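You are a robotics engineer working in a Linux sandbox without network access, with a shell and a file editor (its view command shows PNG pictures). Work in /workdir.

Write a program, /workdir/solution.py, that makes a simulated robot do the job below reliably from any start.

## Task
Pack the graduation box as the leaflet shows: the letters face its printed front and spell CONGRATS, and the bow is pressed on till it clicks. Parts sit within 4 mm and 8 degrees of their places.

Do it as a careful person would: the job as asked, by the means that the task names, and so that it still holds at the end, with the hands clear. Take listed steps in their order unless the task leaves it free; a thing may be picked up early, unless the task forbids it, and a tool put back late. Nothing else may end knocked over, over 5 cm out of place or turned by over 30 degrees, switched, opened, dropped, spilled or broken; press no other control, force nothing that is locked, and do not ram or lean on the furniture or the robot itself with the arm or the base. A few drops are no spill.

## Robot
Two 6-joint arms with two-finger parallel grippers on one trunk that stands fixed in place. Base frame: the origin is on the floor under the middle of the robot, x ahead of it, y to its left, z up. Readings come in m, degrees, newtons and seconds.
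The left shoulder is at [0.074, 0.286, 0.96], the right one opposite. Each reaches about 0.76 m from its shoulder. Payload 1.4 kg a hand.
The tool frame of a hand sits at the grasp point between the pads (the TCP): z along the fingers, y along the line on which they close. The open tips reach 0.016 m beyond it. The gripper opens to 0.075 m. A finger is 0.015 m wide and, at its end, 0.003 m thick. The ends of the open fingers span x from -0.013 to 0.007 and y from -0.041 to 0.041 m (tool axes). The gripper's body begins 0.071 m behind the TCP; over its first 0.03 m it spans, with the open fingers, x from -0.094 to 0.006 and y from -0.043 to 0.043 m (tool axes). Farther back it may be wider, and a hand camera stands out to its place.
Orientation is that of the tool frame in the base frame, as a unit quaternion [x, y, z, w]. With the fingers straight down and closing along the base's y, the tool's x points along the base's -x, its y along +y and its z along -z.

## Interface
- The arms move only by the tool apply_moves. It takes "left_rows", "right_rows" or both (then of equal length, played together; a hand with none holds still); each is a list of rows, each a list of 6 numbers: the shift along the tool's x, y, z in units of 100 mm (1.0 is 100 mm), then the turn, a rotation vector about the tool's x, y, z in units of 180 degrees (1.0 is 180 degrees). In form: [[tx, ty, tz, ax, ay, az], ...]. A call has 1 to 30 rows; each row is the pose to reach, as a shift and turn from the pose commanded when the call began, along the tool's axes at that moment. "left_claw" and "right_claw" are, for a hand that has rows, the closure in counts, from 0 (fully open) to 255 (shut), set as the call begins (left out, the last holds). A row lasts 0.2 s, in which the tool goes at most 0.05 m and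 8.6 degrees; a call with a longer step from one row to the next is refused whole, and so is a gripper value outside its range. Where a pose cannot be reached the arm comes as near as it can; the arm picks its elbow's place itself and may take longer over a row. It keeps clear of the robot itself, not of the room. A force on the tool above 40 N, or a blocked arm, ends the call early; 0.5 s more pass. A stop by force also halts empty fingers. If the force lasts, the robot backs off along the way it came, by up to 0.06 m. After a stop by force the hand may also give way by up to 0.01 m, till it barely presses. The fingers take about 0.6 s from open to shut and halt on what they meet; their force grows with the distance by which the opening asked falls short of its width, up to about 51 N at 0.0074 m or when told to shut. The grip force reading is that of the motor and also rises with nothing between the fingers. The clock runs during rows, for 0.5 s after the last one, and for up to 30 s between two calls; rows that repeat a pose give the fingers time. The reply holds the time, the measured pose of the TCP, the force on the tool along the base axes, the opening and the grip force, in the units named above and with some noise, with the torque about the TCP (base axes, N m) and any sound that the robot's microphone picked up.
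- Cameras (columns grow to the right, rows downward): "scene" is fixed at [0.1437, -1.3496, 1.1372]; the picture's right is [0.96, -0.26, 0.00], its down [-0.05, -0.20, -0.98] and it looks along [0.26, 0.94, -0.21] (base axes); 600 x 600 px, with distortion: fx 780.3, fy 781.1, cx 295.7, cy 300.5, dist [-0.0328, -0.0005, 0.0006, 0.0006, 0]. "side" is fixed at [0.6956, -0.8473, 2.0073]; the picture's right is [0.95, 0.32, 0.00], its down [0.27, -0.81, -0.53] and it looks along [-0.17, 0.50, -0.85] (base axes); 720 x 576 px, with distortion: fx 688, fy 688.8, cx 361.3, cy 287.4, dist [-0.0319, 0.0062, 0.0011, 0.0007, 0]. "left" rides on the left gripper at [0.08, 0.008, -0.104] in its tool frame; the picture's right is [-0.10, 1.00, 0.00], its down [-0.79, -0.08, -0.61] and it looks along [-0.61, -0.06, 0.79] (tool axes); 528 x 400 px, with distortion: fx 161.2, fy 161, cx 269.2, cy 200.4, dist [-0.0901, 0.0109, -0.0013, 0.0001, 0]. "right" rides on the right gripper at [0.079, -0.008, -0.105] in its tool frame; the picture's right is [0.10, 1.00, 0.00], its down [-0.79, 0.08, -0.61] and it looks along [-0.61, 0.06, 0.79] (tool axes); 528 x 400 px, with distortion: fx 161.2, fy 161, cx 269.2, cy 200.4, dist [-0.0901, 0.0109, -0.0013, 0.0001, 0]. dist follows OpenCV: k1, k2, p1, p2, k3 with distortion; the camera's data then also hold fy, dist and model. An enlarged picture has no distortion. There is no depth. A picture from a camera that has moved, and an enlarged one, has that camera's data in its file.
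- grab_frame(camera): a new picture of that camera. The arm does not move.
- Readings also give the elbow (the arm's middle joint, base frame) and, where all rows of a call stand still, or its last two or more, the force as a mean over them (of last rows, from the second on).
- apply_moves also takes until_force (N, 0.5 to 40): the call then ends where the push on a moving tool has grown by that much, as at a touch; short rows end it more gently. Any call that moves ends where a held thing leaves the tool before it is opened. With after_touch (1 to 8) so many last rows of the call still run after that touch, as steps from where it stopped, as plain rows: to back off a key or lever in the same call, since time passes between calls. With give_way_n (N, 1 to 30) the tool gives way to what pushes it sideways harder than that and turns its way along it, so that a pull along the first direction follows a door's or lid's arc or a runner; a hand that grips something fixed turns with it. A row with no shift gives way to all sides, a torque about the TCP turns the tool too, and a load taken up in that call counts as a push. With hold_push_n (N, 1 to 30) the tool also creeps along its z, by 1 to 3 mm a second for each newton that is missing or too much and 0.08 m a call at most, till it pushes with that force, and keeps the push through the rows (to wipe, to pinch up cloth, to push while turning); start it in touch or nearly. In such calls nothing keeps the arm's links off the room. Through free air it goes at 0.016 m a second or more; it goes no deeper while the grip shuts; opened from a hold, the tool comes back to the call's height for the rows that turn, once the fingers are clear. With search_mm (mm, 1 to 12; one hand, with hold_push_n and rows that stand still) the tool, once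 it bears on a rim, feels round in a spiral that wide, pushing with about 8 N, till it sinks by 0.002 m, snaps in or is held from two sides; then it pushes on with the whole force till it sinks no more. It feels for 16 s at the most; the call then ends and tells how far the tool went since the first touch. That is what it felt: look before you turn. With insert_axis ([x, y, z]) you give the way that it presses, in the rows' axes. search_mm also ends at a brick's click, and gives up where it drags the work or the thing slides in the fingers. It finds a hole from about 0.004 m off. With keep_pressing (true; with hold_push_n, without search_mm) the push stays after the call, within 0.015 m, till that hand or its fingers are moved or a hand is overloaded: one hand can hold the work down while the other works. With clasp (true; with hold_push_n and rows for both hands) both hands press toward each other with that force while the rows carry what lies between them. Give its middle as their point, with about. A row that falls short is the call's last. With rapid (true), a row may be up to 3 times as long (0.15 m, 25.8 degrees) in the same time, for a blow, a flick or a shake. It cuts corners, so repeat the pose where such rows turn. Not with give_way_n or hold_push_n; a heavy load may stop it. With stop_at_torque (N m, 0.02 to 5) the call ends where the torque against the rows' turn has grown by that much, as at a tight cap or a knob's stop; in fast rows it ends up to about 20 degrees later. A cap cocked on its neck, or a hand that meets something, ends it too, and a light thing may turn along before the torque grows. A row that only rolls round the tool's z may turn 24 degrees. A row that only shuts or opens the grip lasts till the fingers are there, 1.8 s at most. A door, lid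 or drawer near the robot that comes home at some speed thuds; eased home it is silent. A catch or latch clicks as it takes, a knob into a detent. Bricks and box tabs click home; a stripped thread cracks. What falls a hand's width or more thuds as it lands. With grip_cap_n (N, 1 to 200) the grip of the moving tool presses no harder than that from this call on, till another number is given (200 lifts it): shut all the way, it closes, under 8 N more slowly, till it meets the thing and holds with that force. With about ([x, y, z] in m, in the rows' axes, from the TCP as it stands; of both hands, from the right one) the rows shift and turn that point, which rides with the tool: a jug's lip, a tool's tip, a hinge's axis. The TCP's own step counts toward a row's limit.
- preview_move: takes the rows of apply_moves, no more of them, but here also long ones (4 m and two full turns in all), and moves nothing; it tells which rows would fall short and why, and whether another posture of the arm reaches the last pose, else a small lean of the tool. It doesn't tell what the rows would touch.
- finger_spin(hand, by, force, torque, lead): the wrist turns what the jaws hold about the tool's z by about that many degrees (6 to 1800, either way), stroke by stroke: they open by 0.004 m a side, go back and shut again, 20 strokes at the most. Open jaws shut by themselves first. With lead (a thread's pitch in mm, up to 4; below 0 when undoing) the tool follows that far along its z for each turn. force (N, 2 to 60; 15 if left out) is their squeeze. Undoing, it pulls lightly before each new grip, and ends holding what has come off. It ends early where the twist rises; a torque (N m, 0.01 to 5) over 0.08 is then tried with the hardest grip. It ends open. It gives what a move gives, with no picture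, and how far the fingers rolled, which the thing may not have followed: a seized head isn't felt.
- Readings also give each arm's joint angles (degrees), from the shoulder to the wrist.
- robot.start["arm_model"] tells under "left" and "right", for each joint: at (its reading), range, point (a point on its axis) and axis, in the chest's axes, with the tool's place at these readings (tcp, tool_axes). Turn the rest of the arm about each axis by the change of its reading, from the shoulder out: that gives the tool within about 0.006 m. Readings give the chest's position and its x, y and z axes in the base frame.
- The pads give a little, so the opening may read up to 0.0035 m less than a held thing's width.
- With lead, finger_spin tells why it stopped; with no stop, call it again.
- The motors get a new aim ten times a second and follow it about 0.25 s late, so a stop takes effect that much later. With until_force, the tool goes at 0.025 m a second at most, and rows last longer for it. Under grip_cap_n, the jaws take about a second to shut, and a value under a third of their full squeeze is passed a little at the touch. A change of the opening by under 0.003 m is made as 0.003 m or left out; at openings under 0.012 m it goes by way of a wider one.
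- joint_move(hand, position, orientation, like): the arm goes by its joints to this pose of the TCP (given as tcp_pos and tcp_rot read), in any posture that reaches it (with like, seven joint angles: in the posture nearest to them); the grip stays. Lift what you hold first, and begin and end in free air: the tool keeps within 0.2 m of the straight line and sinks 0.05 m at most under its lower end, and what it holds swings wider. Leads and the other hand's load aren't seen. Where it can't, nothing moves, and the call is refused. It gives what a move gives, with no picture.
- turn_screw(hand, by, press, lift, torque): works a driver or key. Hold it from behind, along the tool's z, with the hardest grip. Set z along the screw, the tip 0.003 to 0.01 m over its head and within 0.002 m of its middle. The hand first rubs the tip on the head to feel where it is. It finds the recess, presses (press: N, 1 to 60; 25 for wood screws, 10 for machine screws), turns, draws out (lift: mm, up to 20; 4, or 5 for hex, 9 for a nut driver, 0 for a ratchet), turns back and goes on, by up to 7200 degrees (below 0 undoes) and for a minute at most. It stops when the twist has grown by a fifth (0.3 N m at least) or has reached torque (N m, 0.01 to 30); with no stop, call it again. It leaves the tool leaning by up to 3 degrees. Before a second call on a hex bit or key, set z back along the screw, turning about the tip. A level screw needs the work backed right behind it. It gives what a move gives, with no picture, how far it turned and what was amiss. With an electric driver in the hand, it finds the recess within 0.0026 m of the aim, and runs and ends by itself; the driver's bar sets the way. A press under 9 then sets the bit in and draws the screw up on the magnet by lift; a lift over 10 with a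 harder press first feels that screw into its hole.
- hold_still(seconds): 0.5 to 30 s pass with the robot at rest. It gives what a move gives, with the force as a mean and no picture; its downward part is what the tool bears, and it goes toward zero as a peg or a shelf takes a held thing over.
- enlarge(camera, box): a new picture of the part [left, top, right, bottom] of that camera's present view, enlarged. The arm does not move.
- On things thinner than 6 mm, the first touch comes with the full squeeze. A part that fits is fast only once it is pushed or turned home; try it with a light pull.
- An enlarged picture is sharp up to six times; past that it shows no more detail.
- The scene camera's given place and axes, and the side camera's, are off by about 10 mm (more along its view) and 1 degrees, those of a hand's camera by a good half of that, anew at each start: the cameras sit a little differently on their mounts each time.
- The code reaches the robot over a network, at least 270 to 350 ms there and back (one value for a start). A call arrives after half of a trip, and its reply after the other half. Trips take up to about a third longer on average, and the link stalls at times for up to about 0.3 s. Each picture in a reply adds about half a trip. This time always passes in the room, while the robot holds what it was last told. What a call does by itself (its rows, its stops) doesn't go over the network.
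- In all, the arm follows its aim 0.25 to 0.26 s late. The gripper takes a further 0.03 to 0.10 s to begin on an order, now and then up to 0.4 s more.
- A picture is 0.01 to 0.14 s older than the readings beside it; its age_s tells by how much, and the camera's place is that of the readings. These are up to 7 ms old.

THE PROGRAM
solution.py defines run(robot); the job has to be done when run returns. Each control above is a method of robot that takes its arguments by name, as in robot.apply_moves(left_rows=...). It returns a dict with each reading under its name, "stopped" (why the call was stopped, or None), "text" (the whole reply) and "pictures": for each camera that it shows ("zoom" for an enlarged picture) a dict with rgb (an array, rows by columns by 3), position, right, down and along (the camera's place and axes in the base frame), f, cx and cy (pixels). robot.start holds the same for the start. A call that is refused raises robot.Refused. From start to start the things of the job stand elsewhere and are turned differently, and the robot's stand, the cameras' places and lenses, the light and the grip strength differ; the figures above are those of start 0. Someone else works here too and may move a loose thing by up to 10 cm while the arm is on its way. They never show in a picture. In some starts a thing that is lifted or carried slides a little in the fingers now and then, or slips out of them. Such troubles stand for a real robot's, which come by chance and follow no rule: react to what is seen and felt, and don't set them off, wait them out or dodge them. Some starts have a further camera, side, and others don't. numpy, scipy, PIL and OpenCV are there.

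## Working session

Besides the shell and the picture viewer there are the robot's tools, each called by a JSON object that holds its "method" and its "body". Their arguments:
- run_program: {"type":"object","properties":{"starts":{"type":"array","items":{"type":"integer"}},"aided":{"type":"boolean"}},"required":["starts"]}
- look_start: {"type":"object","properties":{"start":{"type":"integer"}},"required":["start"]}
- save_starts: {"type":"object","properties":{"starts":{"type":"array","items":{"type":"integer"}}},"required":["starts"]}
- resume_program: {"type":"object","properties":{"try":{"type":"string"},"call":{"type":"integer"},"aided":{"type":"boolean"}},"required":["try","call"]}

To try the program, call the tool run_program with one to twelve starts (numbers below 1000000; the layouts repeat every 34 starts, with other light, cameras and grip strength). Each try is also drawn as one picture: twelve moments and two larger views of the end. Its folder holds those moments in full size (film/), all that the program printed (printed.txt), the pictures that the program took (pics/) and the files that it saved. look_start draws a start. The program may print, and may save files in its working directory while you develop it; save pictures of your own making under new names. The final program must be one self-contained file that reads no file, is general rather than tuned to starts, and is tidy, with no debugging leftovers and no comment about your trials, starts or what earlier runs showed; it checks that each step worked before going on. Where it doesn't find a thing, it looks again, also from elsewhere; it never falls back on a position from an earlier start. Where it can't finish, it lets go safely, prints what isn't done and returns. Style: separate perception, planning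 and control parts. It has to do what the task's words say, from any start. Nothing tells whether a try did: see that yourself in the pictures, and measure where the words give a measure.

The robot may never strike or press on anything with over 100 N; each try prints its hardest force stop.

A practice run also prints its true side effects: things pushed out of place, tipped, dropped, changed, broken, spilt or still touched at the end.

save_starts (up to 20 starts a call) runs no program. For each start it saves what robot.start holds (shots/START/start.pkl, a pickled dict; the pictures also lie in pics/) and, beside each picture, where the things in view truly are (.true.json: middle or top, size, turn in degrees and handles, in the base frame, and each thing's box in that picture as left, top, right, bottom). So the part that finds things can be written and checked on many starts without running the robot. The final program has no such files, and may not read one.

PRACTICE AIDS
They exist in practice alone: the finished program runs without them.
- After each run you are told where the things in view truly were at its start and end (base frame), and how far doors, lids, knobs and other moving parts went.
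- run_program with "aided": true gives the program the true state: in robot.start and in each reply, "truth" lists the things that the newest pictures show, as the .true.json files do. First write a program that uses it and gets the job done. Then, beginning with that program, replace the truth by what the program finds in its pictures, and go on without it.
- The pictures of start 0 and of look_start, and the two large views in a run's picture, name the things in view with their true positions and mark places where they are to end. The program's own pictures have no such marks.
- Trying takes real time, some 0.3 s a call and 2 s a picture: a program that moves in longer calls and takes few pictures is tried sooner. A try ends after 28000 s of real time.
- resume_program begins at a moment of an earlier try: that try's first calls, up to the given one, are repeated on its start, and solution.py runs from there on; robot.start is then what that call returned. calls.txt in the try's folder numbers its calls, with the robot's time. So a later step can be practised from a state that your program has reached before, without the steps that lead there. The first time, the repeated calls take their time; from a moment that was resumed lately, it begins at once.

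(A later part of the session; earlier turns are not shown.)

{"method": "resume_program", "body": {"try": "032_start46", "call": 584, "aided": true}}

```text
start 46: the program ran to its end; ended at 1326 s after 146 calls; force stops 0; side effects: none; picture: runs/035_start46/film.png
truly, at the start (base frame, m): graduation gift box middle [0.423, -0.09, 0.752], turned -93.0 degrees; card insert middle [0.598, -0.406, 0.757], turned -8.0 degrees; chocolate bite cake middle [0.313, 0.147, 0.76], turned -104.0 degrees; lemon bite cake middle [0.283, 0.466, 0.76], turned 104.0 degrees; red velvet bite cake middle [0.226, -0.186, 0.76], turned 102.0 degrees; lemon bite cake middle [0.288, 0.065, 0.76], turned 174.0 degrees; lemon bite cake middle [0.242, 0.283, 0.76], turned 19.0 degrees; red velvet bite cake middle [0.276, 0.354, 0.76], turned -10.0 degrees; lemon bite cake middle [0.559, -0.056, 0.76], turned 84.0 degrees; chocolate bite cake middle [0.386, 0.393, 0.76], turned 8.0 degrees; red letter pick middle [0.266, -0.42, 0.772], turned -118.0 degrees; orange letter pick middle [0.289, -0.491, 0.772], turned -118.0 degrees; yellow letter pick middle [0.314, -0.329, 0.772], turned -118.0 degrees; green letter pick middle [0.338, -0.4, 0.772], turned -118.0 degrees; teal letter pick middle [0.242, -0.466, 0.772], turned -118.0 degrees; blue letter pick middle [0.362, -0.354, 0.772], turned -118.0 degrees
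truly, at the end (base frame, m): graduation gift box middle [0.424, -0.089, 0.752], turned -94.0 degrees; card insert middle [0.423, -0.089, 0.761], turned 86.0 degrees; chocolate bite cake middle [0.383, -0.18, 0.764], turned -130.0 degrees; lemon bite cake middle [0.395, 0.005, 0.764], turned 16.0 degrees; red velvet bite cake middle [0.455, -0.123, 0.764], turned 64.0 degrees; lemon bite cake middle [0.459, -0.061, 0.764], turned 153.0 degrees; lemon bite cake middle [0.387, -0.118, 0.764], turned 82.0 degrees; red velvet bite cake middle [0.39, -0.057, 0.764], turned -104.0 degrees; lemon bite cake middle [0.45, -0.184, 0.764], turned 94.0 degrees; chocolate bite cake middle [0.462, 0.0, 0.764], turned -67.0 degrees; red letter pick middle [0.46, 0.001, 0.791], turned -94.0 degrees; orange letter pick middle [0.458, -0.062, 0.791], turned -94.0 degrees; yellow letter pick middle [0.454, -0.122, 0.791], turned -94.0 degrees; green letter pick middle [0.45, -0.185, 0.791], turned -93.0 degrees; teal letter pick middle [0.393, 0.005, 0.791], turned -93.0 degrees; blue letter pick middle [0.39, -0.056, 0.791], turned -93.0 degrees
[717] ['heard: snap'];
```

```bash
cd /workdir; cat runs/035*/out.txt | cut -c1-230 | tail -n +7 | head -60
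```

```text
[600] hold    lid        sup 0.86 n 102 d   0.3  -0.4   0.4 |  -0.4   0.2   0.1
[601] locate  box        sup 1.00 n 221 d   1.7  -0.3   1.9 |  -0.0   0.0  -0.1 | truth   2.4   2.6   2.4 yaw 88.9
[601] miss    lid        max 39.6 z 152.5 154.1
[602] hover   lid        err  -0.8  -1.3  -1.2 |  -0.0   0.3   0.0 gap 21.1 grip 16.3 F  -0.1   0.1  -0.3 J3 63
[604] hold    lid        sup 0.90 n 104 d   0.3  -0.1   0.6 |  -0.5   0.2  -0.2
[605] locate  box        sup 0.60 n 152 d  -0.5  -0.5  -2.8 |   0.3  -0.0   0.4 | truth   1.9   2.1  -0.4 yaw 89.2
[605] miss    lid        max 2.7 z   0.3   2.0
[607] hover   lid        err   0.1   0.3  -0.2 |   0.0   0.2   0.1 gap 21.1 grip 16.1 F   1.5   0.2  -1.1 J3 63
[609] hold    lid        sup 0.90 n 107 d   0.3  -0.1   0.7 |  -0.5   0.2  -0.2
[610] locate  box        sup 0.58 n 158 d   2.3   0.0  -2.9 |   0.5   0.1   0.1 | truth   4.2   2.1  -3.3 yaw 89.4
[610] miss    lid        max 2.4 z   1.9   3.5
[612] hover   lid        err  -0.3   0.5  -0.6 |  -0.0   0.4   0.2 gap 21.1 grip 16.6 F   0.4  -0.5  -0.1 J3 63
[614] hold    lid        sup 0.86 n 102 d  -0.2  -0.6   0.7 |  -0.8   0.6  -0.6
[615] locate  box        sup 0.59 n 160 d   0.9  -0.8  -1.0 |   1.0  -0.0   0.5 | truth   5.1   1.1  -4.3 yaw 89.9
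[615] miss    lid        max 3.7 z  -1.3   1.6
[617] hover   lid        err   0.2  -0.3  -0.4 |  -0.4  -0.0  -0.0 gap 21.5 grip 16.6 F   0.8  -0.4   2.6 J3 63
[619] hold    lid        sup 0.89 n 103 d  -1.9  -0.5   0.3 |  -0.5   1.6  -0.6
[620] locate  box        sup 0.87 n 155 d   1.9   1.8  -2.3 |  -0.1   0.2  -1.0 | truth   7.0   3.2  -6.6 yaw 88.9
[620] miss    lid        max 7.2 z  -0.7   3.1
[621] seated  lid        err  -1.6  -2.2  10.6 |  -1.0   0.4   0.4 gap 21.5 grip 16.4 F  -2.0   1.2   9.1 J3 68
[623] hold    lid        sup 0.92 n  97 d  -1.0  -0.7  -0.3 |  -0.8   1.4  -2.0
[627] locate  lid        sup 0.72 n 100 d   0.6  -1.4   8.1 |  -0.2   0.1   1.0
[627] result  lid          2.9  -2.4   8.1 yaw 0.2 False
== lid right tilt 8 cost 0.1
[633] locate  lid        sup 0.66 n  86 d   1.0   4.4  -1.4 |   0.0  -0.1  -0.3
[635] locate  lid        sup 0.84 n  86 d  -1.7   0.5   2.4 |   0.3   0.3   0.3
[637] down    lid        err  -1.6  -1.0   1.2 |   0.0   0.4   0.2 gap 44.9 grip 0.5 F  -0.2  -0.1   2.4 J3 82
[639] locate  lid        sup 0.90 n  83 d  -0.4  -0.5   1.5 |   0.3   0.3   0.1
[640] gripped lid        err  -0.9  -0.3  -0.3 |  -0.2   0.5   0.0 gap 21.5 grip 16.1 F  -1.3   0.3   0.9 J3 81
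[644] hold    lid        sup 0.93 n  76 d  -1.7  -0.7   0.6 |   0.1   1.6   0.4
[645] locate  box        sup 0.95 n 229 d  -4.3   0.4   8.3 |  -0.1  -0.1   0.0 | truth   1.7   2.6   1.7 yaw 88.9
[645] miss    lid        max 2.9 z  70.1  75.6
[646] hover   lid        err  -0.5  -0.4  -1.0 |  -0.0   0.4  -0.2 gap 21.5 grip 15.8 F  -0.1   0.4  -0.8 J3 80
[648] hold    lid        sup 0.95 n  77 d  -2.1  -0.8   0.9 |   0.1   1.6   0.4
[649] locate  box        sup 0.99 n 194 d  -0.8   0.4  -0.4 |  -0.0  -0.1   0.0 | truth   0.9   2.9   1.3 yaw 88.9
[649] miss    lid        max 1.1 z  -0.9   0.4
[650] seated  lid        err   0.4  -0.5   3.7 |   0.3  -0.1   0.1 gap 21.5 grip 16.4 F  -0.3   0.0   4.5 J3 84
[652] hold    lid        sup 0.92 n  76 d  -2.0   0.5   0.8 |   1.0   1.6   0.1
[656] locate  lid        sup 0.83 n  83 d   0.2  -1.1   4.2 |   0.2   0.2  -0.2
[656] result  lid         -0.5   0.8   4.2 yaw -0.4 False
== lid right tilt 8 cost 0.1
[658] locate  lid        sup 0.83 n  77 d  -0.3   0.0   0.0 |   0.1   0.2  -0.0
[660] locate  lid        sup 0.77 n  78 d   0.3   0.2   0.1 |   0.1   0.2  -0.0
[662] down    lid        err   0.3  -0.8  -0.5 |  -0.2  -0.1  -0.0 gap 45.5 grip 0.1 F   0.6   0.8   0.9 J3 82
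[664] locate  lid        sup 0.93 n  87 d  -0.3  -0.2   0.0 |   0.1   0.1   0.2
[665] gripped lid        err   1.1  -0.2  -0.5 |   0.3  -0.1  -0.3 gap 21.1 grip 15.8 F  -0.3  -0.1   0.4 J3 82
[669] hold    lid        sup 0.94 n  81 d  -1.5  -0.9  -0.4 |  -0.0   1.7   0.6
[670] locate  box        sup 0.74 n 229 d   1.0   0.1   0.2 |  -0.0  -0.0  -0.1 | truth   1.9   3.1   1.5 yaw 88.8
[670] miss    lid        max 5.3 z  75.0  81.1
[671] hover   lid        err  -1.0  -0.4  -2.6 |   0.1   0.2   0.1 gap 21.1 grip 16.0 F   0.8   0.0   1.3 J3 82
[673] hold    lid        sup 0.91 n  80 d  -2.0  -0.7  -0.3 |   0.0   1.8   0.8
[674] locate  box        sup 0.99 n 193 d  -0.8   0.2  -0.4 |  -0.0  -0.1   0.1 | truth   1.2   3.3   1.1 yaw 89.0
[674] miss    lid        max 1.5 z  -2.5  -1.8
[675] seated  lid        err  -0.5  -0.4   4.2 |   0.1   0.1   0.1 gap 21.1 grip 15.9 F  -0.1  -1.4   1.3 J3 84
[677] hold    lid        sup 0.92 n  79 d  -2.5   0.8   0.1 |   1.3   1.8   0.6
[681] locate  lid        sup 0.83 n  84 d   0.2  -0.8   2.6 |   0.2   0.5  -0.2
[681] result  lid         -0.0  -0.4   2.6 yaw -0.3 True
== bow right tilt 4 cost 0.1
[683] locate  bow        sup 0.99 n 212 d   0.8  -2.3   1.0 |  -0.1   0.1   4.3
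[685] locate  bow        sup 0.98 n 248 d  -0.5  -0.1  -0.8 |  -0.2   0.1  -0.0
```

```bash
cd /workdir && ls src dev && wc -l src/*.py && sed -n 60,140p runs/035_start46/out.txt
```

```text
dev:
a1.py
a2.py
a3.py
base0.py
cal.pkl
e1.py
e2.py
e3.py
e4.py
e5.py
e6.py
e7.py
e8.py
e9.py
ed.py
fit0.py
g.png
g1.png
g1.py
g2.png
g2.py
g3.py
g4.py
g5.py
grid.py
kin0.py
m_scene0.png
m_scene1.png
m_side0.png
m_side1.png
mont.py
off.py
out.txt
prep.py
runs.py
scenes.pkl
sweep.pkl
t1.py
t10.py
t11.py
t12.py
t13.py
t14.py
t15.py
t16.py
t17.py
t18.py
t19.py
t2.py
t20.py
t21.py
t22.py
t23.py
t24.py
t25.py
t26.py
t27.py
t28.py
t29.py
t3.py
t30.py
t31.py
t32.py
t33.py
t34.py
t35.py
t36.py
t37.py
t38.py
t39.py
t4.py
t40.py
t41.py
t42.py
t43.py
t44.py
t45.py
t46.py
t47.py
t48.py
t5.py
t50.py
t51.py
t52.py
t53.py
t54.py
t55.py
t56.py
t57.py
t58.py
t59.py
t6.py
t7.py
t8.py
t9.py
tr.py
v.py
wrap.py
x1.py
x2.py
x3.py
x4.py
x5.py
x6.py
x7.py
x8.py

src:
10_geometry.py
20_robot.py
25_shapes.py
30_vision.py
40_calibration.py
45_survey.py
50_planning.py
55_moves.py
60_control.py
65_hand.py
70_job.py
  133 src/10_geometry.py
  136 src/20_robot.py
  344 src/25_shapes.py
  302 src/30_vision.py
  108 src/40_calibration.py
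  198 src/45_survey.py
   53 src/50_planning.py
  285 src/55_moves.py
  152 src/60_control.py
  173 src/65_hand.py
  139 src/70_job.py
 2023 total
[675] seated  lid        err  -0.5  -0.4   4.2 |   0.1   0.1   0.1 gap 21.1 grip 15.9 F  -0.1  -1.4   1.3 J3 84
[677] hold    lid        sup 0.92 n  79 d  -2.5   0.8   0.1 |   1.3   1.8   0.6
[681] locate  lid        sup 0.83 n  84 d   0.2  -0.8   2.6 |   0.2   0.5  -0.2
[681] result  lid         -0.0  -0.4   2.6 yaw -0.3 True
== bow right tilt 4 cost 0.1
[683] locate  bow        sup 0.99 n 212 d   0.8  -2.3   1.0 |  -0.1   0.1   4.3
[685] locate  bow        sup 0.98 n 248 d  -0.5  -0.1  -0.8 |  -0.2   0.1  -0.0
[687] down    bow        err  -0.9   0.8   3.4 |   0.2   0.2  -0.3 gap 65.3 grip 0.0 F  -2.9  -0.9   5.4 J3 125
[689] locate  bow        sup 0.98 n 246 d  -0.3   0.4  -0.1 |  -0.1   0.2   0.1
[690] gripped bow        err   1.6   0.8   3.5 |   0.3  -0.5  -0.2 gap 41.3 grip 2.4 F   0.5  -0.2   2.9 J3 126
[694] hold    bow        sup 0.77 n 141 d   0.5   0.4  -0.6 |  -0.2   0.2   0.8
[695] locate  lid        sup 0.89 n  79 d   0.7   0.7  -1.4 |   0.2   0.4  -0.1
[695] miss    bow        max 2.0 z  18.2  18.2
[696] hover   bow        err  -0.3  -0.3  -1.9 |   0.0   0.4   0.1 gap 47.5 grip 7.6 F   0.3  -0.9   0.5 J3 71
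[698] hold    bow        sup 0.95 n 169 d  -0.0   0.0   0.3 |  -0.2   0.5   0.8
[699] locate  lid        sup 0.91 n  67 d   0.4  -0.2   2.1 |   0.2   0.2   0.3
[699] miss    bow        max 0.7 z  -3.3  -3.3
[700] seated  bow        err  -0.3   0.3  -1.3 |  -0.0   0.5   0.1 gap 47.9 grip 5.8 F  -0.4   0.5   2.1 J3 73
[702] hold    bow        sup 0.96 n 166 d  -0.4  -0.3   0.5 |  -0.7   0.9   0.8
[705] locate  bow        sup 0.92 n 250 d  -0.0  -0.9  -0.8 |  -0.2   0.1  -0.7
[705] result  bow          1.4  -0.8  -0.8 yaw 89.5 True
[708] locate  bow        sup 0.94 n 207 d   0.4   0.7  -0.6 |  -0.1   0.3   0.0
[710] locate  bow        sup 0.94 n 242 d   0.1   0.6   0.3 |  -0.1   0.2   0.1
[712] down    bow        err  -1.5   0.1   0.1 |   0.1   0.5  -0.1 gap 0.0 grip 14.9 F  -0.3  -0.2   2.6 J3 81
[714] locate  bow        sup 0.93 n 223 d  -0.1   0.3  -0.7 |  -0.1   0.3   0.1
right tilt 11.999999999999966
2 None tip [ -0.9   1.7 112.3] dq [ 0.   0.1 -0.1  0.1 -0.   0. ] lead [ 0.3  1.1  0.7 -1.2 -0.8  0.7] [0.1, 0.2, 1.6] [-0.01, 0.04, 0.01] [('stopped', None), ('pictures', {})]
4 None tip [ -0.9   2.  111.9] dq [-0.   0.2 -0.1  0.1 -0.2 -0. ] lead [ 0.4  1.6  1.1 -1.3 -0.7  0.8] [0.1, 0.9, 5.9] [-0.05, 0.03, 0.05] [('stopped', None), ('pictures', {})]
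  [717] STOPPED None ['heard: snap']
8 None tip [ -1.    2.5 110.6] dq [ 0.   0.1  0.2 -0.2 -0.   0. ] lead [ 0.3  2.8  1.4 -1.  -0.7  0.7] [0.9, -0.9, 6.2] [-0.01, 0.03, 0.01] [('stopped', None), ('heard', 'snap'), ('pictures', {})]
12 None tip [ -1.3   2.6 109.7] dq [ 0.   0.2  0.3 -0.2 -0.1  0. ] lead [ 0.4  3.8  2.1 -1.  -0.7  0.7] [0.4, -0.9, 10.4] [-0.07, 0.07, 0.02] [('stopped', None), ('pictures', {})]
16 None tip [ -1.    3.  109.1] dq [ 0.1  0.4  0.2 -0.1 -0.1 -0. ] lead [ 0.3  4.8  2.8 -1.1 -0.6  0.7] [-0.9, -0.7, 14.2] [0.01, 0.09, -0.01] [('stopped', None), ('pictures', {})]
20 None tip [ -1.1   3.3 108.4] dq [ 0.1  0.5  0.2 -0.1 -0.1 -0. ] lead [ 0.3  5.9  3.5 -1.1 -0.6  0.7] [-0.1, -1.2, 18.9] [-0.02, 0.09, 0.02] [('stopped', None), ('pictures', {})]
25 None tip [ -1.4   4.1 107.7] dq [ 0.1  0.4  0.4 -0.2 -0.   0. ] lead [ 0.3  7.3  4.2 -1.2 -0.6  0.7] [-0.1, -1.0, 24.2] [-0.09, 0.09, 0.01] [('stopped', None), ('pictures', {})]
30 None tip [ -2.6   6.4 101.9] dq [ 0.1  1.   0.8 -0.3 -0.1 -0. ] lead [ 0.3  8.1  4.7 -1.1 -0.5  0.7] [-0.2, -1.5, 27.7] [0.0, 0.09, 0.02] [('stopped', None), ('pictures', {})]
15 None tip [ -1.    3.2 109.2] dq [ 0.1  0.2  0.4 -0.3 -0.1  0.1] lead [ 0.3  4.7  2.5 -0.5 -0.7  0.6] [-0.6, -0.7, 19.1] [-0.03, 0.08, 0.06] [('stopped', None), ('pictures', {})]
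0 None tip [ -1.    1.8 111.5] dq [-0.1  0.1  0.1 -0.1 -0.1  0.1] lead [ 0.4  0.6  0.2 -0.6 -0.7  0.7] [-0.2, -0.9, 7.5] [-0.02, 0.03, -0.04] [('stopped', None), ('pictures', {})]
[726] locate  bow        sup 0.96 n 248 d   0.5  -0.6  -0.6 |  -0.1   0.2  -0.1
[727] locate  lid        sup 0.86 n  80 d   1.1   0.4  -1.7 |   0.2   0.5  -0.3
[-0.4 -0.1 78.6]
```

```bash
cd /workdir && cat src/00*.py src/10_geometry.py src/20_robot.py src/25_shapes.py
```

```text
"""Packs the graduation cake box: insert, cakes, letter picks, lid and bow."""
import itertools
from dataclasses import dataclass, replace

import cv2
import numpy as np
from scipy.optimize import least_squares, linear_sum_assignment
from scipy.spatial import ConvexHull
from scipy.spatial.transform import Rotation

MM = 0.001
DEG = np.pi / 180
X, Y, Z = range(3)


class Trouble(Exception):
    """A step did not work as planned."""


class Lost(Trouble):
    """A thing is not where it was thought to be."""

    def __init__(self, thing):
        super().__init__(f"the {thing.name} is not where it was")
        self.thing = thing


# ======================================================================================
# Geometry. Poses are 4 x 4 matrices, or stacks of them.
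# ======================================================================================

def turn(axis, angle):
    angle = np.asarray(angle, float)
    pose = np.zeros(angle.shape + (4, 4)) + np.eye(4)
    i, j = (axis + 1) % 3, (axis + 2) % 3
    pose[..., i, i] = pose[..., j, j] = np.cos(angle)
    pose[..., j, i], pose[..., i, j] = np.sin(angle), -np.sin(angle)
    return pose


def shift(x=0.0, y=0.0, z=0.0):
    offset = np.stack(np.broadcast_arrays(x, y, z), -1)
    pose = np.zeros(offset.shape[:-1] + (4, 4)) + np.eye(4)
    pose[..., :3, 3] = offset
    return pose


def upright(x, y, z, yaw=0.0):
    return shift(x, y, z) @ turn(Z, yaw)


def inverse(pose):
    return np.linalg.inv(pose)


def screw(twist):
    """The pose of a shift (first three numbers) and a rotation vector (last three)."""
    twist = np.asarray(twist, float)
    pose = shift(twist[..., 0], twist[..., 1], twist[..., 2])
    pose[..., :3, :3] = Rotation.from_rotvec(twist[..., 3:]).as_matrix()
    return pose


def unscrew(pose):
    return np.concatenate([pose[..., :3, 3], Rotation.from_matrix(pose[..., :3, :3]).as_rotvec()], -1)


def carry(pose, points):
    """Points of a frame, given in the frame that the pose refers to."""
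    points = np.asarray(points, float)
    if points.ndim == 1:
        return pose[..., :3, :3] @ points + pose[..., :3, 3]
    return points @ np.swapaxes(pose[..., :3, :3], -1, -2) + pose[..., None, :3, 3]


def origin(pose):
    return pose[..., :3, 3]


def heading(pose):
    return np.arctan2(pose[..., 1, 0] - pose[..., 0, 1], pose[..., 0, 0] + pose[..., 1, 1])


def lean(pose):
    return np.arccos(np.clip(pose[..., 2, 2], -1, 1))


def wrap(angle, period=2 * np.pi):
    return (angle + period / 2) % period - period / 2


def length(vectors):
    return np.linalg.norm(vectors, axis=-1)


def unit_length(vectors):
    return vectors / length(vectors)[..., None]


def apart(a, b):
    """Horizontal distance of two poses."""
    return length(origin(a)[..., :2] - origin(b)[..., :2])


def ramp(value, low, high):
    return np.clip((value - low) / (high - low), 0, 1)


def rectangle(half_x, half_y, z, per_side=1):
    corners = np.array([[1, 1], [-1, 1], [-1, -1], [1, -1], [1, 1]]) * [half_x, half_y]
    flat = np.concatenate([np.linspace(a, b, per_side, endpoint=False) for a, b in zip(corners, corners[1:])])
    return np.c_[flat, np.full(len(flat), z)]


def circle(radius, z, x=0.0, y=0.0, count=24):
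    angle = np.arange(count) * 2 * np.pi / count
    return np.c_[x + radius * np.cos(angle), y + radius * np.sin(angle), np.full(count, z)]


def lattice(*axes):
    """All combinations of the given values, one to a row."""
    return np.stack(np.meshgrid(*axes, indexing="ij"), -1).reshape(-1, len(axes))


def planes_of(solid):
    return np.unique(np.round(ConvexHull(solid).equations, 6), axis=0)


def pierce(planes, start, ends, margin=1.5 * MM):
    """Whether each line from the start to an end passes through the convex solid with these planes."""
    slope = (ends - start) @ planes[:, :3].T + 1e-12
    crossing = (margin - planes[:, :3] @ start - planes[:, 3]) / slope
    return np.where(slope < 0, crossing, 0).max(1, initial=0) < np.where(slope > 0, crossing, 1).min(1, initial=1)


# ======================================================================================
# The robot's model
# ======================================================================================

JOINT_LOW = np.array([-140, -70, 24, -83, 8, -112]) * DEG
JOINT_HIGH = np.array([140, 112, 165, 85, 172, 112]) * DEG
UPPER_ARM, FOREARM, FOREARM_OFFSET, WRIST_LINK = 0.264, 0.245, 0.06, 0.074
SHOULDER_OUT = 0.02
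FLANGE_TO_TCP = np.array([0.044, 0.0, 0.1663])
FULL_GAP = 0.075
PAD, TIP = np.array([[-2.5, 0, 9.5], [6, 0, 16]]) * MM
CAMERA, CAMERA_RADIUS = np.array([0.09, 0, -0.12]), 0.016

# Sections of a finger in the tool frame (mm): z, x of its back, x of its front, inner y, outer y.
FINGER = np.array([[16, 6, -5, 0, 2.8], [14, 6, -7.3, 0, 3.2], [8, 6, -12.5, 0, 4.25], [0, 6, -19.5, 0.1, 5.7],
                   [-10, 6, -28.4, 0.8, 7.35], [-25, 6.4, -41.5, 1.7, 13.3], [-42, 6.4, -59.2, 2.9, 20.6]]) * MM


def finger_solids(gap):
    """Both fingers as convex pieces."""
    solids = []
    for side in (1, -1):
        sections = [lattice([back, front], side * (gap / 2 + np.array([inner, outer])), [z])
                    for z, back, front, inner, outer in FINGER]
        solids += [np.r_[a, b] for a, b in zip(sections, sections[1:])]
    return solids


def hand_balls(gap):
    """The fingers without their very tips, the gripper's body and the camera, as centres and radii."""
    fingers = [lattice(np.linspace(back, front, 3), np.array([-1, 1]) * (gap / 2 + outer), [z])
               for z, back, front, _, outer in FINGER[2:]]
    centres = np.concatenate(fingers + [lattice([0.006, -0.044, -0.094], [-0.043, 0, 0.043], [-0.065, -0.1]),
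                                        CAMERA + lattice([0], [-0.008, 0.008], [0])])
    return centres, np.r_[np.zeros(len(centres) - 2), CAMERA_RADIUS, CAMERA_RADIUS]


def tool_pose(point, azimuth, tilt):
    """The hand with level jaws and its fingers swung from straight down towards the azimuth."""
    point = np.asarray(point, float)
    return upright(point[..., 0], point[..., 1], point[..., 2], azimuth) @ turn(Y, np.pi - np.asarray(tilt))


def gravity_load(joints):
    """Torque of the arm's own weight on the shoulder and the elbow."""
    forearm = joints[..., 1] + joints[..., 2]
    elbow = 1.48 * np.sin(forearm + joints[..., 3]) + 4.76 * np.sin(forearm) - 1.34 * np.cos(forearm)
    return np.stack([elbow + 8.0 * np.sin(joints[..., 1]), elbow], -1)


class Kinematics:
    """One arm: its nominal chain, which the readings follow, and the errors found by calibration."""

    MOST_DRIFT = 0.15
    PLAY_WIDTH = np.array([0.25, 3, 3, 1.5, 0.7, 0.7]) * DEG
    BACKLASH = np.array([0.18, 0.22, 0.06, 0.08, 0.18, 0.08]) * DEG

    def __init__(self, side, chest):
        self.sign = 1 if side == "right" else -1
        self.base = np.asarray(chest) + [0.06, -0.3 * self.sign, 0.0]
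        self.offsets = np.zeros(6)
        self.flex = np.zeros(2)
        self.drift = np.zeros(6)
        self.backlash = self.BACKLASH
        self.stance = np.eye(4)
        self.mount = np.eye(4)
        self.camera_in_hand = np.eye(4)

    def forward(self, joints):
        q = np.moveaxis(np.asarray(joints), -1, 0)
        return (shift(*self.base) @ turn(Z, self.sign * q[0]) @ shift(SHOULDER_OUT) @ turn(Y, q[1])
                @ shift(z=UPPER_ARM) @ turn(Y, q[2]) @ shift(-FOREARM_OFFSET, 0, FOREARM) @ turn(Y, q[3])
                @ shift(z=WRIST_LINK) @ turn(X, self.sign * (q[4] - np.pi / 2)) @ turn(Z, self.sign * q[5])
                @ shift(*FLANGE_TO_TCP))

    def backward(self, pose):
        wrist = carry(pose, -FLANGE_TO_TCP) - self.base
        azimuth = np.arctan2(wrist[..., 1], wrist[..., 0])
        local = turn(Z, -azimuth) @ pose
        pitch = np.arctan2(local[..., 0, 2], local[..., 2, 2]) % (2 * np.pi)
        swing = -np.arcsin(np.clip(local[..., 1, 2], -1, 1))
        roll = np.arctan2(local[..., 1, 0], local[..., 1, 1])
        out = length(wrist[..., :2]) - SHOULDER_OUT - WRIST_LINK * np.sin(pitch)
        up = wrist[..., 2] - WRIST_LINK * np.cos(pitch)
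        lower = np.hypot(FOREARM_OFFSET, FOREARM)
        bend = np.arccos(np.clip((out ** 2 + up ** 2 - UPPER_ARM ** 2 - lower ** 2) / (2 * UPPER_ARM * lower), -1, 1))
        shoulder = np.arctan2(out, up) - np.arctan2(lower * np.sin(bend), UPPER_ARM + lower * np.cos(bend))
        elbow = bend + np.arctan2(FOREARM_OFFSET, FOREARM)
        return np.stack([self.sign * azimuth, shoulder, elbow, pitch - shoulder - elbow,
                         np.pi / 2 + self.sign * swing, self.sign * roll], -1)

    def play(self, lag):
        """How far the links trail the motors, for the lag of the motors behind their commands."""
        return -self.backlash * np.tanh(lag / self.PLAY_WIDTH)

    def error(self, joints):
        """True minus read joint angles: offsets, sag, and a drift of the hand that the joints make up to a limit."""
        small, pose = 1e-4, self.forward(joints)
        pose[..., :3, :3] = Rotation.from_rotvec(small * self.drift[3:]).as_matrix() @ pose[..., :3, :3]
        pose[..., :3, 3] += small * self.drift[:3]
        drift = wrap(self.backward(pose) - joints) / small
        error = self.offsets + drift / np.maximum(1, np.abs(drift).max(-1, keepdims=True) / self.MOST_DRIFT)
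        error[..., 1:3] += self.flex * gravity_load(joints)
        return error

    def camera(self, joints):
        return self.stance @ self.forward(joints + self.error(joints)) @ self.mount

    def hand(self, joints):
        """Where the fingers truly are at these joint angles."""
        return self.camera(joints) @ inverse(self.camera_in_hand)

    def joints(self, hand, rounds=8):
        """The joint angles that put the fingers there; outside the limits if it is out of reach."""
        true = self.backward(inverse(self.stance) @ hand @ (self.camera_in_hand @ inverse(self.mount)))
        joints = true - self.offsets
        for _ in range(rounds):
            joints = true - self.error(np.clip(joints, JOINT_LOW, JOINT_HIGH))
        joints[..., 2] = np.where(true[..., 2] < JOINT_LOW[2] - 3 * DEG, true[..., 2], joints[..., 2])
        return joints

    def margin(self, hand):
        """Angle to the nearest joint limit; negative out of reach."""
        joints = self.joints(hand, 2)
        return np.minimum(joints - JOINT_LOW, JOINT_HIGH - joints).min(-1)

    def azimuth(self, point):
        return np.arctan2(point[..., 1] - self.base[1], point[..., 0] - self.base[0])

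    def jacobian(self, joints, point):
        """Motion of a point of the hand, and turn of the hand, for each joint (base axes)."""
        step = 1e-4
        here, there = self.hand(joints), self.hand(joints + step * np.eye(6))
        return np.c_[carry(there, point) - carry(here, point), unscrew(there @ inverse(here))[:, 3:]].T / step


# ======================================================================================
# The parts. Sizes are in mm for the full-size kit; all of them follow one measured scale.
# A part's frame stands on its foot, with x along its long side. The box is printed on -y.
# ======================================================================================

# As the leaflet shows them: the back row, then the front row, each from the left.
SLOTS = [(x, y) for y in (33.76, -33.76) for x in (-92.4, -30.8, 30.8, 92.4)]
FLAVOURS = ["chocolate", "lemon", "red velvet", "lemon", "lemon", "red velvet", "lemon", "chocolate"]
LETTERS = "CONGRATS"
CRUMBS = {"chocolate": (0.2, 0.16, 0.14), "lemon": (0.93, 0.65, 0.3), "red velvet": (0.45, 0.16, 0.17)}
LETTER_HUES = np.array([358, 26, 50, 114, 178, 219, 268, 336]) * DEG


def total(rgb):
    return rgb.sum(-1) + 0.05


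def saturation(rgb):
    return (rgb.max(-1) - rgb.min(-1)) / total(rgb)


def hue(rgb):
    return np.arctan2(np.sqrt(3) * (rgb[..., 1] - rgb[..., 2]), 2 * rgb[..., 0] - rgb[..., 1] - rgb[..., 2])


def vivid(rgb):
    """Strong colours, and weaker ones that are no shade of wood."""
    cool = np.maximum(rgb[..., 2] - rgb[..., 1], rgb[..., 1] - rgb[..., 0]) / total(rgb)
    weak = ramp(saturation(rgb), 0.07, 0.13) * ramp(cool, 0.02, 0.06)
    return np.maximum(ramp(saturation(rgb), 0.3, 0.42), weak) * ramp(total(rgb), 0.4, 0.7)


COLOURS = {
    "navy": lambda c: ramp((c[..., 2] - c[..., 0]) / total(c), 0.06, 0.16),
    "gold": lambda c: ramp((np.minimum(c[..., 0], 1.3 * c[..., 1]) - c[..., 2]) / total(c), 0.06, 0.18),
    "not table": lambda c: np.maximum(ramp((c[..., 0] - c[..., 2]) / total(c), 0.04, 0.12), ramp(total(c), 1.7, 1.2)),
    "table": lambda c: ramp(total(c), 1.8, 2.3) * ramp(saturation(c), 0.08, 0.04),
    "crumb": lambda c: ramp(c[..., 2], 0.45, 0.2),
    "blue": lambda c: c[..., 2],
    "dark": lambda c: -np.log(total(c)),
    "ink": lambda c: -0.7 * np.log(c[..., 0] + 0.05),
    "red share": lambda c: c[..., 0] / total(c),
    "vivid": vivid,
    "white": lambda c: ramp(total(c), 0.8, 1.3) * ramp(saturation(c), 0.12, 0.05),
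    "ribbon": lambda c: 6 * (np.minimum(c[..., 0], 1.3 * c[..., 1]) - c[..., 2]).clip(0) / total(c),
    "finger": lambda c: ramp(total(c) / 3, 0.65, 0.45) * ramp(saturation(c), 0.2, 0.1),
}


def block(half_x, half_y, low, high, per_side=1):
    return np.r_[rectangle(half_x, half_y, low, per_side), rectangle(half_x, half_y, high, per_side)]


def lathe(*profile):
    return np.concatenate([circle(radius, z) for radius, z in profile])


@dataclass
class Grip:
    """How a part is held: at spots (x, y, azimuth of the hand, cost), with the fingertips above a floor."""

    spots: list
    height: float
    floor: float
    width: float
    force: float
    slack: float = 9
    weight: float = 0


class Shape:
    """A part whose outline shows as the end of one colour."""

    colour = plan_colour = None
    plan_height, least_score, least_support, sure_support = 0, 0.55, 0.5, 0.75
    plan_yaws = np.arange(0, 180, 3) * DEG
    symmetry, berth, most_lean = 2, 15 * MM, 1.5 * DEG
    is_hand = snug = soft = False
    # The room that it takes, as upright columns: x, y, half length, half width, rounding, top.
    COLUMNS = []

    def __init__(self, scale=1.0):
        self.unit = scale * MM
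        self.columns = np.array(self.COLUMNS) * self.unit
        self.footprint = np.concatenate([np.zeros((1, 3))] + [rectangle(*column[2:4], 0, 8) + circle(column[4], 0, count=32)
                                                              for column in self.columns[:1]])
        self.solids = [solid * self.unit for solid in self.build()]
        self.screens = [planes_of(solid * self.unit) for solid in self.opaque()]
        self.corners = np.concatenate(self.solids + [np.zeros((1, 3))])
        self.height, self.radius = self.corners[:, 2].max(), length(self.corners[:, :2]).max()

    def build(self):
        """Its convex pieces."""
        return []

    def opaque(self):
        """The pieces that hide what is behind them."""
        return self.build()

    def hides(self, camera, points):
        return np.any([np.zeros(len(points), bool)] + [pierce(planes, camera, points) for planes in self.screens], 0)

    def pattern(self, x, y):
        """Where the plan colour is and where it is not, seen from above."""
        radius = np.hypot(x, y)
        return radius < 18, (radius > 29) & (radius < 35)

    def contour(self, view, pose):
        """Points of its edges, their normals in the picture, and the colour that ends there."""
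        return [(*silhouette(view, pose, self.solids), self.colour)]

    def settle(self, views, pose, reach):
        """A first guess that is near enough for the fit of the edges."""
        return pose


class Fingers(Shape):
    is_hand = True

    def contour(self, view, pose):
        points, normals = silhouette(view, pose, finger_solids(view.gap))
        tips = points[:, 2] > -0.04
        return [(points[tips], normals[tips], "finger")]


class Box(Shape):
    colour = plan_colour = "navy"
    plan_height = 12
    FLOOR = 3.7
    symmetry, grip = 1, Grip(lattice([-131.6, 131.6], [-30, 0, 30], [-90 * DEG, 90 * DEG], [0]), 16, 8, 3, 14)
    COLUMNS = [(0, 0, 139, 79.3, 0, FLOOR), (131.6, 0, 1.5, 73.5, 0, 23.6), (-131.6, 0, 1.5, 73.5, 0, 23.6),
               (0, 72, 133, 1.5, 0, 23.6), (0, -72, 133, 1.5, 0, 23.6)]

    def build(self):
        return [block(139, 79.3, 0, 3.7, 6), np.r_[block(133.1, 73.5, 3.7, 19.6, 6), rectangle(131.1, 71.5, 23.6, 6)]]

    def opaque(self):
        return [block(half_x, half_y, 0, top) + [x, y, 0] for x, y, half_x, half_y, _, top in self.COLUMNS[1:]]

    def pattern(self, x, y):
        edge = np.maximum(np.abs(x) - 133, np.abs(y) - 73)
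        return (edge > -14) & (edge < -2), (edge > 14) & (edge < 26)

    def veil(self):
        """Through the lid its colour is washed out, and glare may hide parts of it."""
        self.colour, self.least_support = "dark", 0.35

    def print_seen(self, views, pose):
        """How plainly the lettering shows on the wall at -y."""
        band = lattice(np.arange(-120, 121, 2), [-73.5], [9, 11, 13, 15])
        views = [view for view in views if self.faces(view, pose, band[len(band) // 2], [0, -1, 0]) > 0.3]
        lettered, blank = band[np.abs(band[:, 0]) < 60], band[np.abs(band[:, 0]) > 90]
        return [contrast([view], "red share", lettered * self.unit, blank * self.unit, pose) for view in views]

    def faces(self, view, pose, point, normal):
        ray = carry(inverse(pose), origin(view.pose)) - point * self.unit
        return ray @ normal / length(ray)


class Insert(Shape):
    colour = plan_colour = "gold"
    plan_height, least_support, snug = 12, 0.75, True
    grip = Grip([(0, 0, 0, 0), (0, 0, 90 * DEG, 0)], 26, 16, 19, 14, slack=14)
    COLUMNS = [(0, 0, 129, 69.45, 0, 12.7), (0, 0, 13.5, 5.6, 0, 34)]

    def build(self):
        legs = [np.r_[lattice([-129, 129], [side * 69.45, side * 67], [10.4]), lattice([-124.3, 124.3], [side * 65.1], [0])]
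                for side in (1, -1)]
        return [block(129, 69.45, 10.4, 12.7, 6), block(13.5, 5.6, 12.7, 34)] + legs

    def hides(self, camera, points):
        rays = points - camera
        crossings = (camera + rays * (11.5 * self.unit - camera[2]) / rays[:, 2:])[:, None, :2] / self.unit
        return super().hides(camera, points) & (length(crossings - SLOTS).min(1) > 17)

    def pattern(self, x, y):
        hole = np.min([np.hypot(x - a, y - b) for a, b in SLOTS], 0)
        edge = np.maximum(np.abs(x) - 129, np.abs(y) - 69.45)
        return (edge < -3) & (hole > 25), (hole < 16) | (edge > 6) & (edge < 14)

    def contour(self, view, pose):
        inward = -np.tile(circle(1, 0, count=16), (len(SLOTS), 1))
        rims = (np.repeat(np.c_[SLOTS, np.full(len(SLOTS), 12.7)], 16, 0) - 22 * inward) * self.unit
        rays = unit_length(carry(inverse(pose), origin(view.pose)) - rims)
        rims[np.sum(rays * inward, 1) > 0, 2] = 10.4 * self.unit
        normals, steep = picture_normals(view, pose, rims, np.cross(inward, [0, 0, 1]), inward), rays[:, 2] > 0.3
        return super().contour(view, pose) + [(rims[steep], normals[steep], self.colour)]


class Cake(Shape):
    colour, plan_colour = "crumb", "not table"
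    plan_height, plan_yaws, least_score, least_support = 30, [0.0], 0.25, 0.35
    COLUMNS = [(0, 0, 0, 0, 22.5, 31), (0, 0, 0, 0, 18, 37), (0, 0, 0, 0, 11, 40)]
    symmetry, grip = 24, Grip([(0, 0, 0, 0), (-5, 0, 0, 3), (-9, 0, 0, 6)], 24, 15, 45, 4)
    LEAST_ICING, HOLE_FLOOR, most_lean, soft = 0.21, 20, 6 * DEG, True
    DOME = np.array([[21.7, 20.5], [22.4, 23.8], [22.1, 29.6], [17.1, 36.9], [9, 39]])
    SPOKE, SPOKE_RADIUS = np.array([[6.1, 39.8], [12.2, 38.7], [17.3, 36.3], [21.4, 30.8]]), 1.4

    def build(self):
        return [lathe(*self.DOME), lathe((19, 0), self.DOME[0])]

    def spokes(self, offset=0.0, radii=(9, 12, 15.5, 18.5)):
        """Points on the eight lines of icing, or that angle beside them."""
        profile = np.c_[radii, np.zeros(len(radii)), np.interp(radii, *self.SPOKE.T)]
        return carry(turn(Z, np.arange(8) * np.pi / 4 + offset), profile).reshape(-1, 3) * self.unit

    def icing(self, views, poses):
        return contrast(views, "blue", self.spokes(), self.spokes(np.pi / 8), poses)

    def settle(self, views, pose, reach=12 * MM):
        return climb(lambda poses: self.icing(views, poses), pose, reach, 1.5 * MM, 22.5 * DEG, 7.5 * DEG)

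    def contour(self, view, pose):
        radii = np.linspace(*self.SPOKE[[0, -1], 0], 8)
        points = self.spokes(radii=radii)
        along = unit_length(self.spokes(radii=radii + 0.1 * np.sign(radii.mean() - radii)) - points)
        rays = unit_length(carry(inverse(pose), origin(view.pose)) - points)
        facing = np.sum(unit_length(points - [0, 0, 12 * self.unit]) * rays, 1) > 0.45
        across, is_end = unit_length(np.cross(along, rays)), np.resize(np.isin(radii, radii[[0, -1]]), len(points))
        edges = [(*silhouette(view, pose, self.solids[:1]), self.colour)]
        for side in (1, -1):
            rim = points + side * self.SPOKE_RADIUS * self.unit * across * np.where(is_end, 0.3, 1)[:, None]
            normals = np.where(is_end[:, None], picture_normals(view, pose, rim, across, along),
                               picture_normals(view, pose, rim, along, -side * across))
            edges.append((rim[facing], normals[facing], self.colour))
        return edges


class Bow(Shape):
    colour, plan_colour = "ribbon", "not table"
    plan_height, plan_yaws, least_score, least_support, soft = 27, [0.0], 0.25, 0.4, True
    symmetry, grip = 24, Grip([(0, 0, 0, 0)], 20, 6, 48, 4)
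    COLUMNS = [(0, 0, 0, 0, 24.5, 33)]
    LOOP = np.array([[2, 22], [14.3, 21.2], [19.9, 22.8], [23.8, 24.9], [24.9, 26.9], [23.1, 28.3], [18.7, 28.6], [12.9, 27.8]])
    LOOPS = turn(Z, np.arange(9) * 40 * DEG)

    def build(self):
        loop = np.r_[np.insert(self.LOOP, 1, -4, 1), np.insert(self.LOOP, 1, 4, 1)]
        return [lathe((16.8, 0), (16.8, 22)), *carry(self.LOOPS, loop), lathe((10, 22), (16, 31), (15, 33))]

    def contour(self, view, pose):
        return [(*silhouette(view, pose, self.solids[:-1], self.solids[-1:]), self.colour)]

    def settle(self, views, pose, reach=12 * MM):
        tips = carry(self.LOOPS, lattice([20, 23], [-2.5, 2.5], [27])).reshape(-1, 3) * self.unit
        gaps = carry(self.LOOPS, [[21, 7.6, 26], [24, 8.7, 26], [28, -2, 26], [28, 2, 26]]).reshape(-1, 3) * self.unit
        return climb(lambda poses: contrast(views, self.colour, tips, gaps, poses), pose, reach, 1.5 * MM, 20 * DEG, 8 * DEG)


class Rack(Shape):
    plan_colour, plan_height, least_score = "vivid", 43, 0.45
    COLUMNS = [(0, 0, 102, 43, 0, 20)]
    HOLES, FLOOR = lattice([-76.5, -25.5, 25.5, 76.5], [-27.5, 27.5]), 5

    def build(self):
        return [block(102, 43, 0, 20)]

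    def pattern(self, x, y):
        along, across = np.abs(np.abs(np.abs(x) - 51) - 25.5), np.abs(np.abs(y) - 27.5)
        return (along < 9) & (across < 4.5), (along > 20) & (along < 32) & (across < 8) | (np.abs(y) < 5) & (np.abs(x) < 90)


class Pick(Shape):
    MIDDLE, STROKE = 38.5, 2.3
    grip, least_support = Grip([(0, 0, 90 * DEG, 0)], MIDDLE - 4, 0, 29, 12, slack=8), 0.4
    COLUMNS = [(0, 0, 14.5, 4, 0, 46), (0, 0, 9, 4, 0, 53)]
    # The discs with dark letters have the colours of the cakes and the insert, so their outline is not enough.
    DARK_LETTERS = {"O": circle(1, 0)[np.arange(-1, 24), :2] * [6, 8.1],
                    "N": np.concatenate([np.linspace(a, b, 9, endpoint=False) for a, b in
                                         itertools.pairwise(lattice([-5.45, 5.45], [-8.2, 8.2]))])}

    def __init__(self, scale, letter, colour):
        super().__init__(scale)
        self.letter, self.colour = letter, colour

    def build(self):
        disc = lathe((13.5, -4), (14.5, -3), (14.5, 3), (13.5, 4))
        return [disc[:, [0, 2, 1]] + [0, 0, self.MIDDLE], lathe((0.8, 0), (2.1, 2), (2.1, 24))]

    def contour(self, view, pose):
        disc, stick = self.solids
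        edges = [(*silhouette(view, pose, [disc]), self.colour), (*silhouette(view, pose, [stick], [disc]), "white")]
        facing = unit_length(carry(inverse(pose), origin(view.pose)) - disc.mean(0))[1]
        if self.letter in self.DARK_LETTERS and abs(facing) > 0.3:
            line = np.insert(self.DARK_LETTERS[self.letter], 1, -4.2, 1) + [0, 0, self.MIDDLE]
            line = carry(turn(Z, np.pi * (facing > 0)), line * self.unit)
            along = unit_length(np.diff(line, axis=0))
            for side in (1, -1):
                across = np.cross(along, [0, side, 0])
                rim = (line[1:] + line[:-1]) / 2 + across * self.STROKE / 2 * self.unit
                edges.append((rim, picture_normals(view, pose, rim, along, across), "ink"))
        return edges


class Lid(Shape):
    colour, plan_colour = "ribbon", "gold"
    plan_height = TOP = 78
    HALF, snug = (138, 78.4), True
    RIBBON, TAIL = 8, 20
    grip = Grip(lattice([0], [0], np.arange(0, 180, 10) * DEG, [0]), TOP + 9, TOP + 1, 21.2, 20, slack=12, weight=1.1)
    COLUMNS = [(0, 0, *HALF, 0, TOP), (0, 0, 0, 0, 10.6, TOP + 16)]

    def build(self):
        return [block(*self.HALF, 0, self.TOP, 6), lathe((10.6, self.TOP), (10.6, self.TOP + 16))]

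    def opaque(self):
        return [block(self.RIBBON, self.HALF[1], self.TOP - 1, self.TOP)]

    def pattern(self, x, y):
        x, y = np.abs(x), np.abs(y)
        return (x < 5) & (y < 75), (x > 12) & (x < 24) & (y < 75) | (x < 8) & (y > 84) & (y < 96)

    def contour(self, view, pose):
        width, across, camera = self.RIBBON, self.HALF[1], carry(inverse(pose), origin(view.pose))
        tails = [lattice([-width, width], [side * across], [self.TAIL, self.TOP]) * self.unit for side in (1, -1)]
        tails = [tail for tail in tails if abs(unit_length(camera - tail.mean(0))[1]) > 0.25]
        points, normals = silhouette(view, pose, [rectangle(width, across, self.TOP) * self.unit] + tails)
        clear = ~pierce(planes_of(self.solids[1]), camera, points)
        return [(points[clear], normals[clear], self.colour)]


class Stand(Shape):
    """The plate that carries the arms, from the robot's chest."""

    COLUMNS = [(0, 0, 163, 413, 0, -97)]

    def build(self):
        return [block(160, 410, -140, -100)]


class Leaflet(Shape):
    """A card that leans back; it is known by the two pictures at its foot."""

    LEAN, berth = 35 * DEG, 30 * MM
    COLUMNS = [(0, 100 + 0.35 * low, 235, 100 - 0.35 * low, 0, high)
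               for low, high in itertools.pairwise([0, 15, 35, 60, 90, 130, 180, 270])]

    def pictures(self, views, poses):
        printed = np.r_[lattice(np.linspace(56, 175, 6), [0], [21, 42, 64, 85]), lattice([-140, -105, -70], [0], [40, 60])]
        blank = np.r_[lattice([-200, -182, -25, 25, 38, 193], [0], [30, 55, 80]), lattice([-120, 60, 115, 170], [0], [-10, 4]),
                      lattice([115, 145, 175], [0], [99])]
        return contrast(views, "not table", printed * self.unit, blank * self.unit, poses @ turn(X, -self.LEAN))cat: 'src/00*.py': No such file or directory
```

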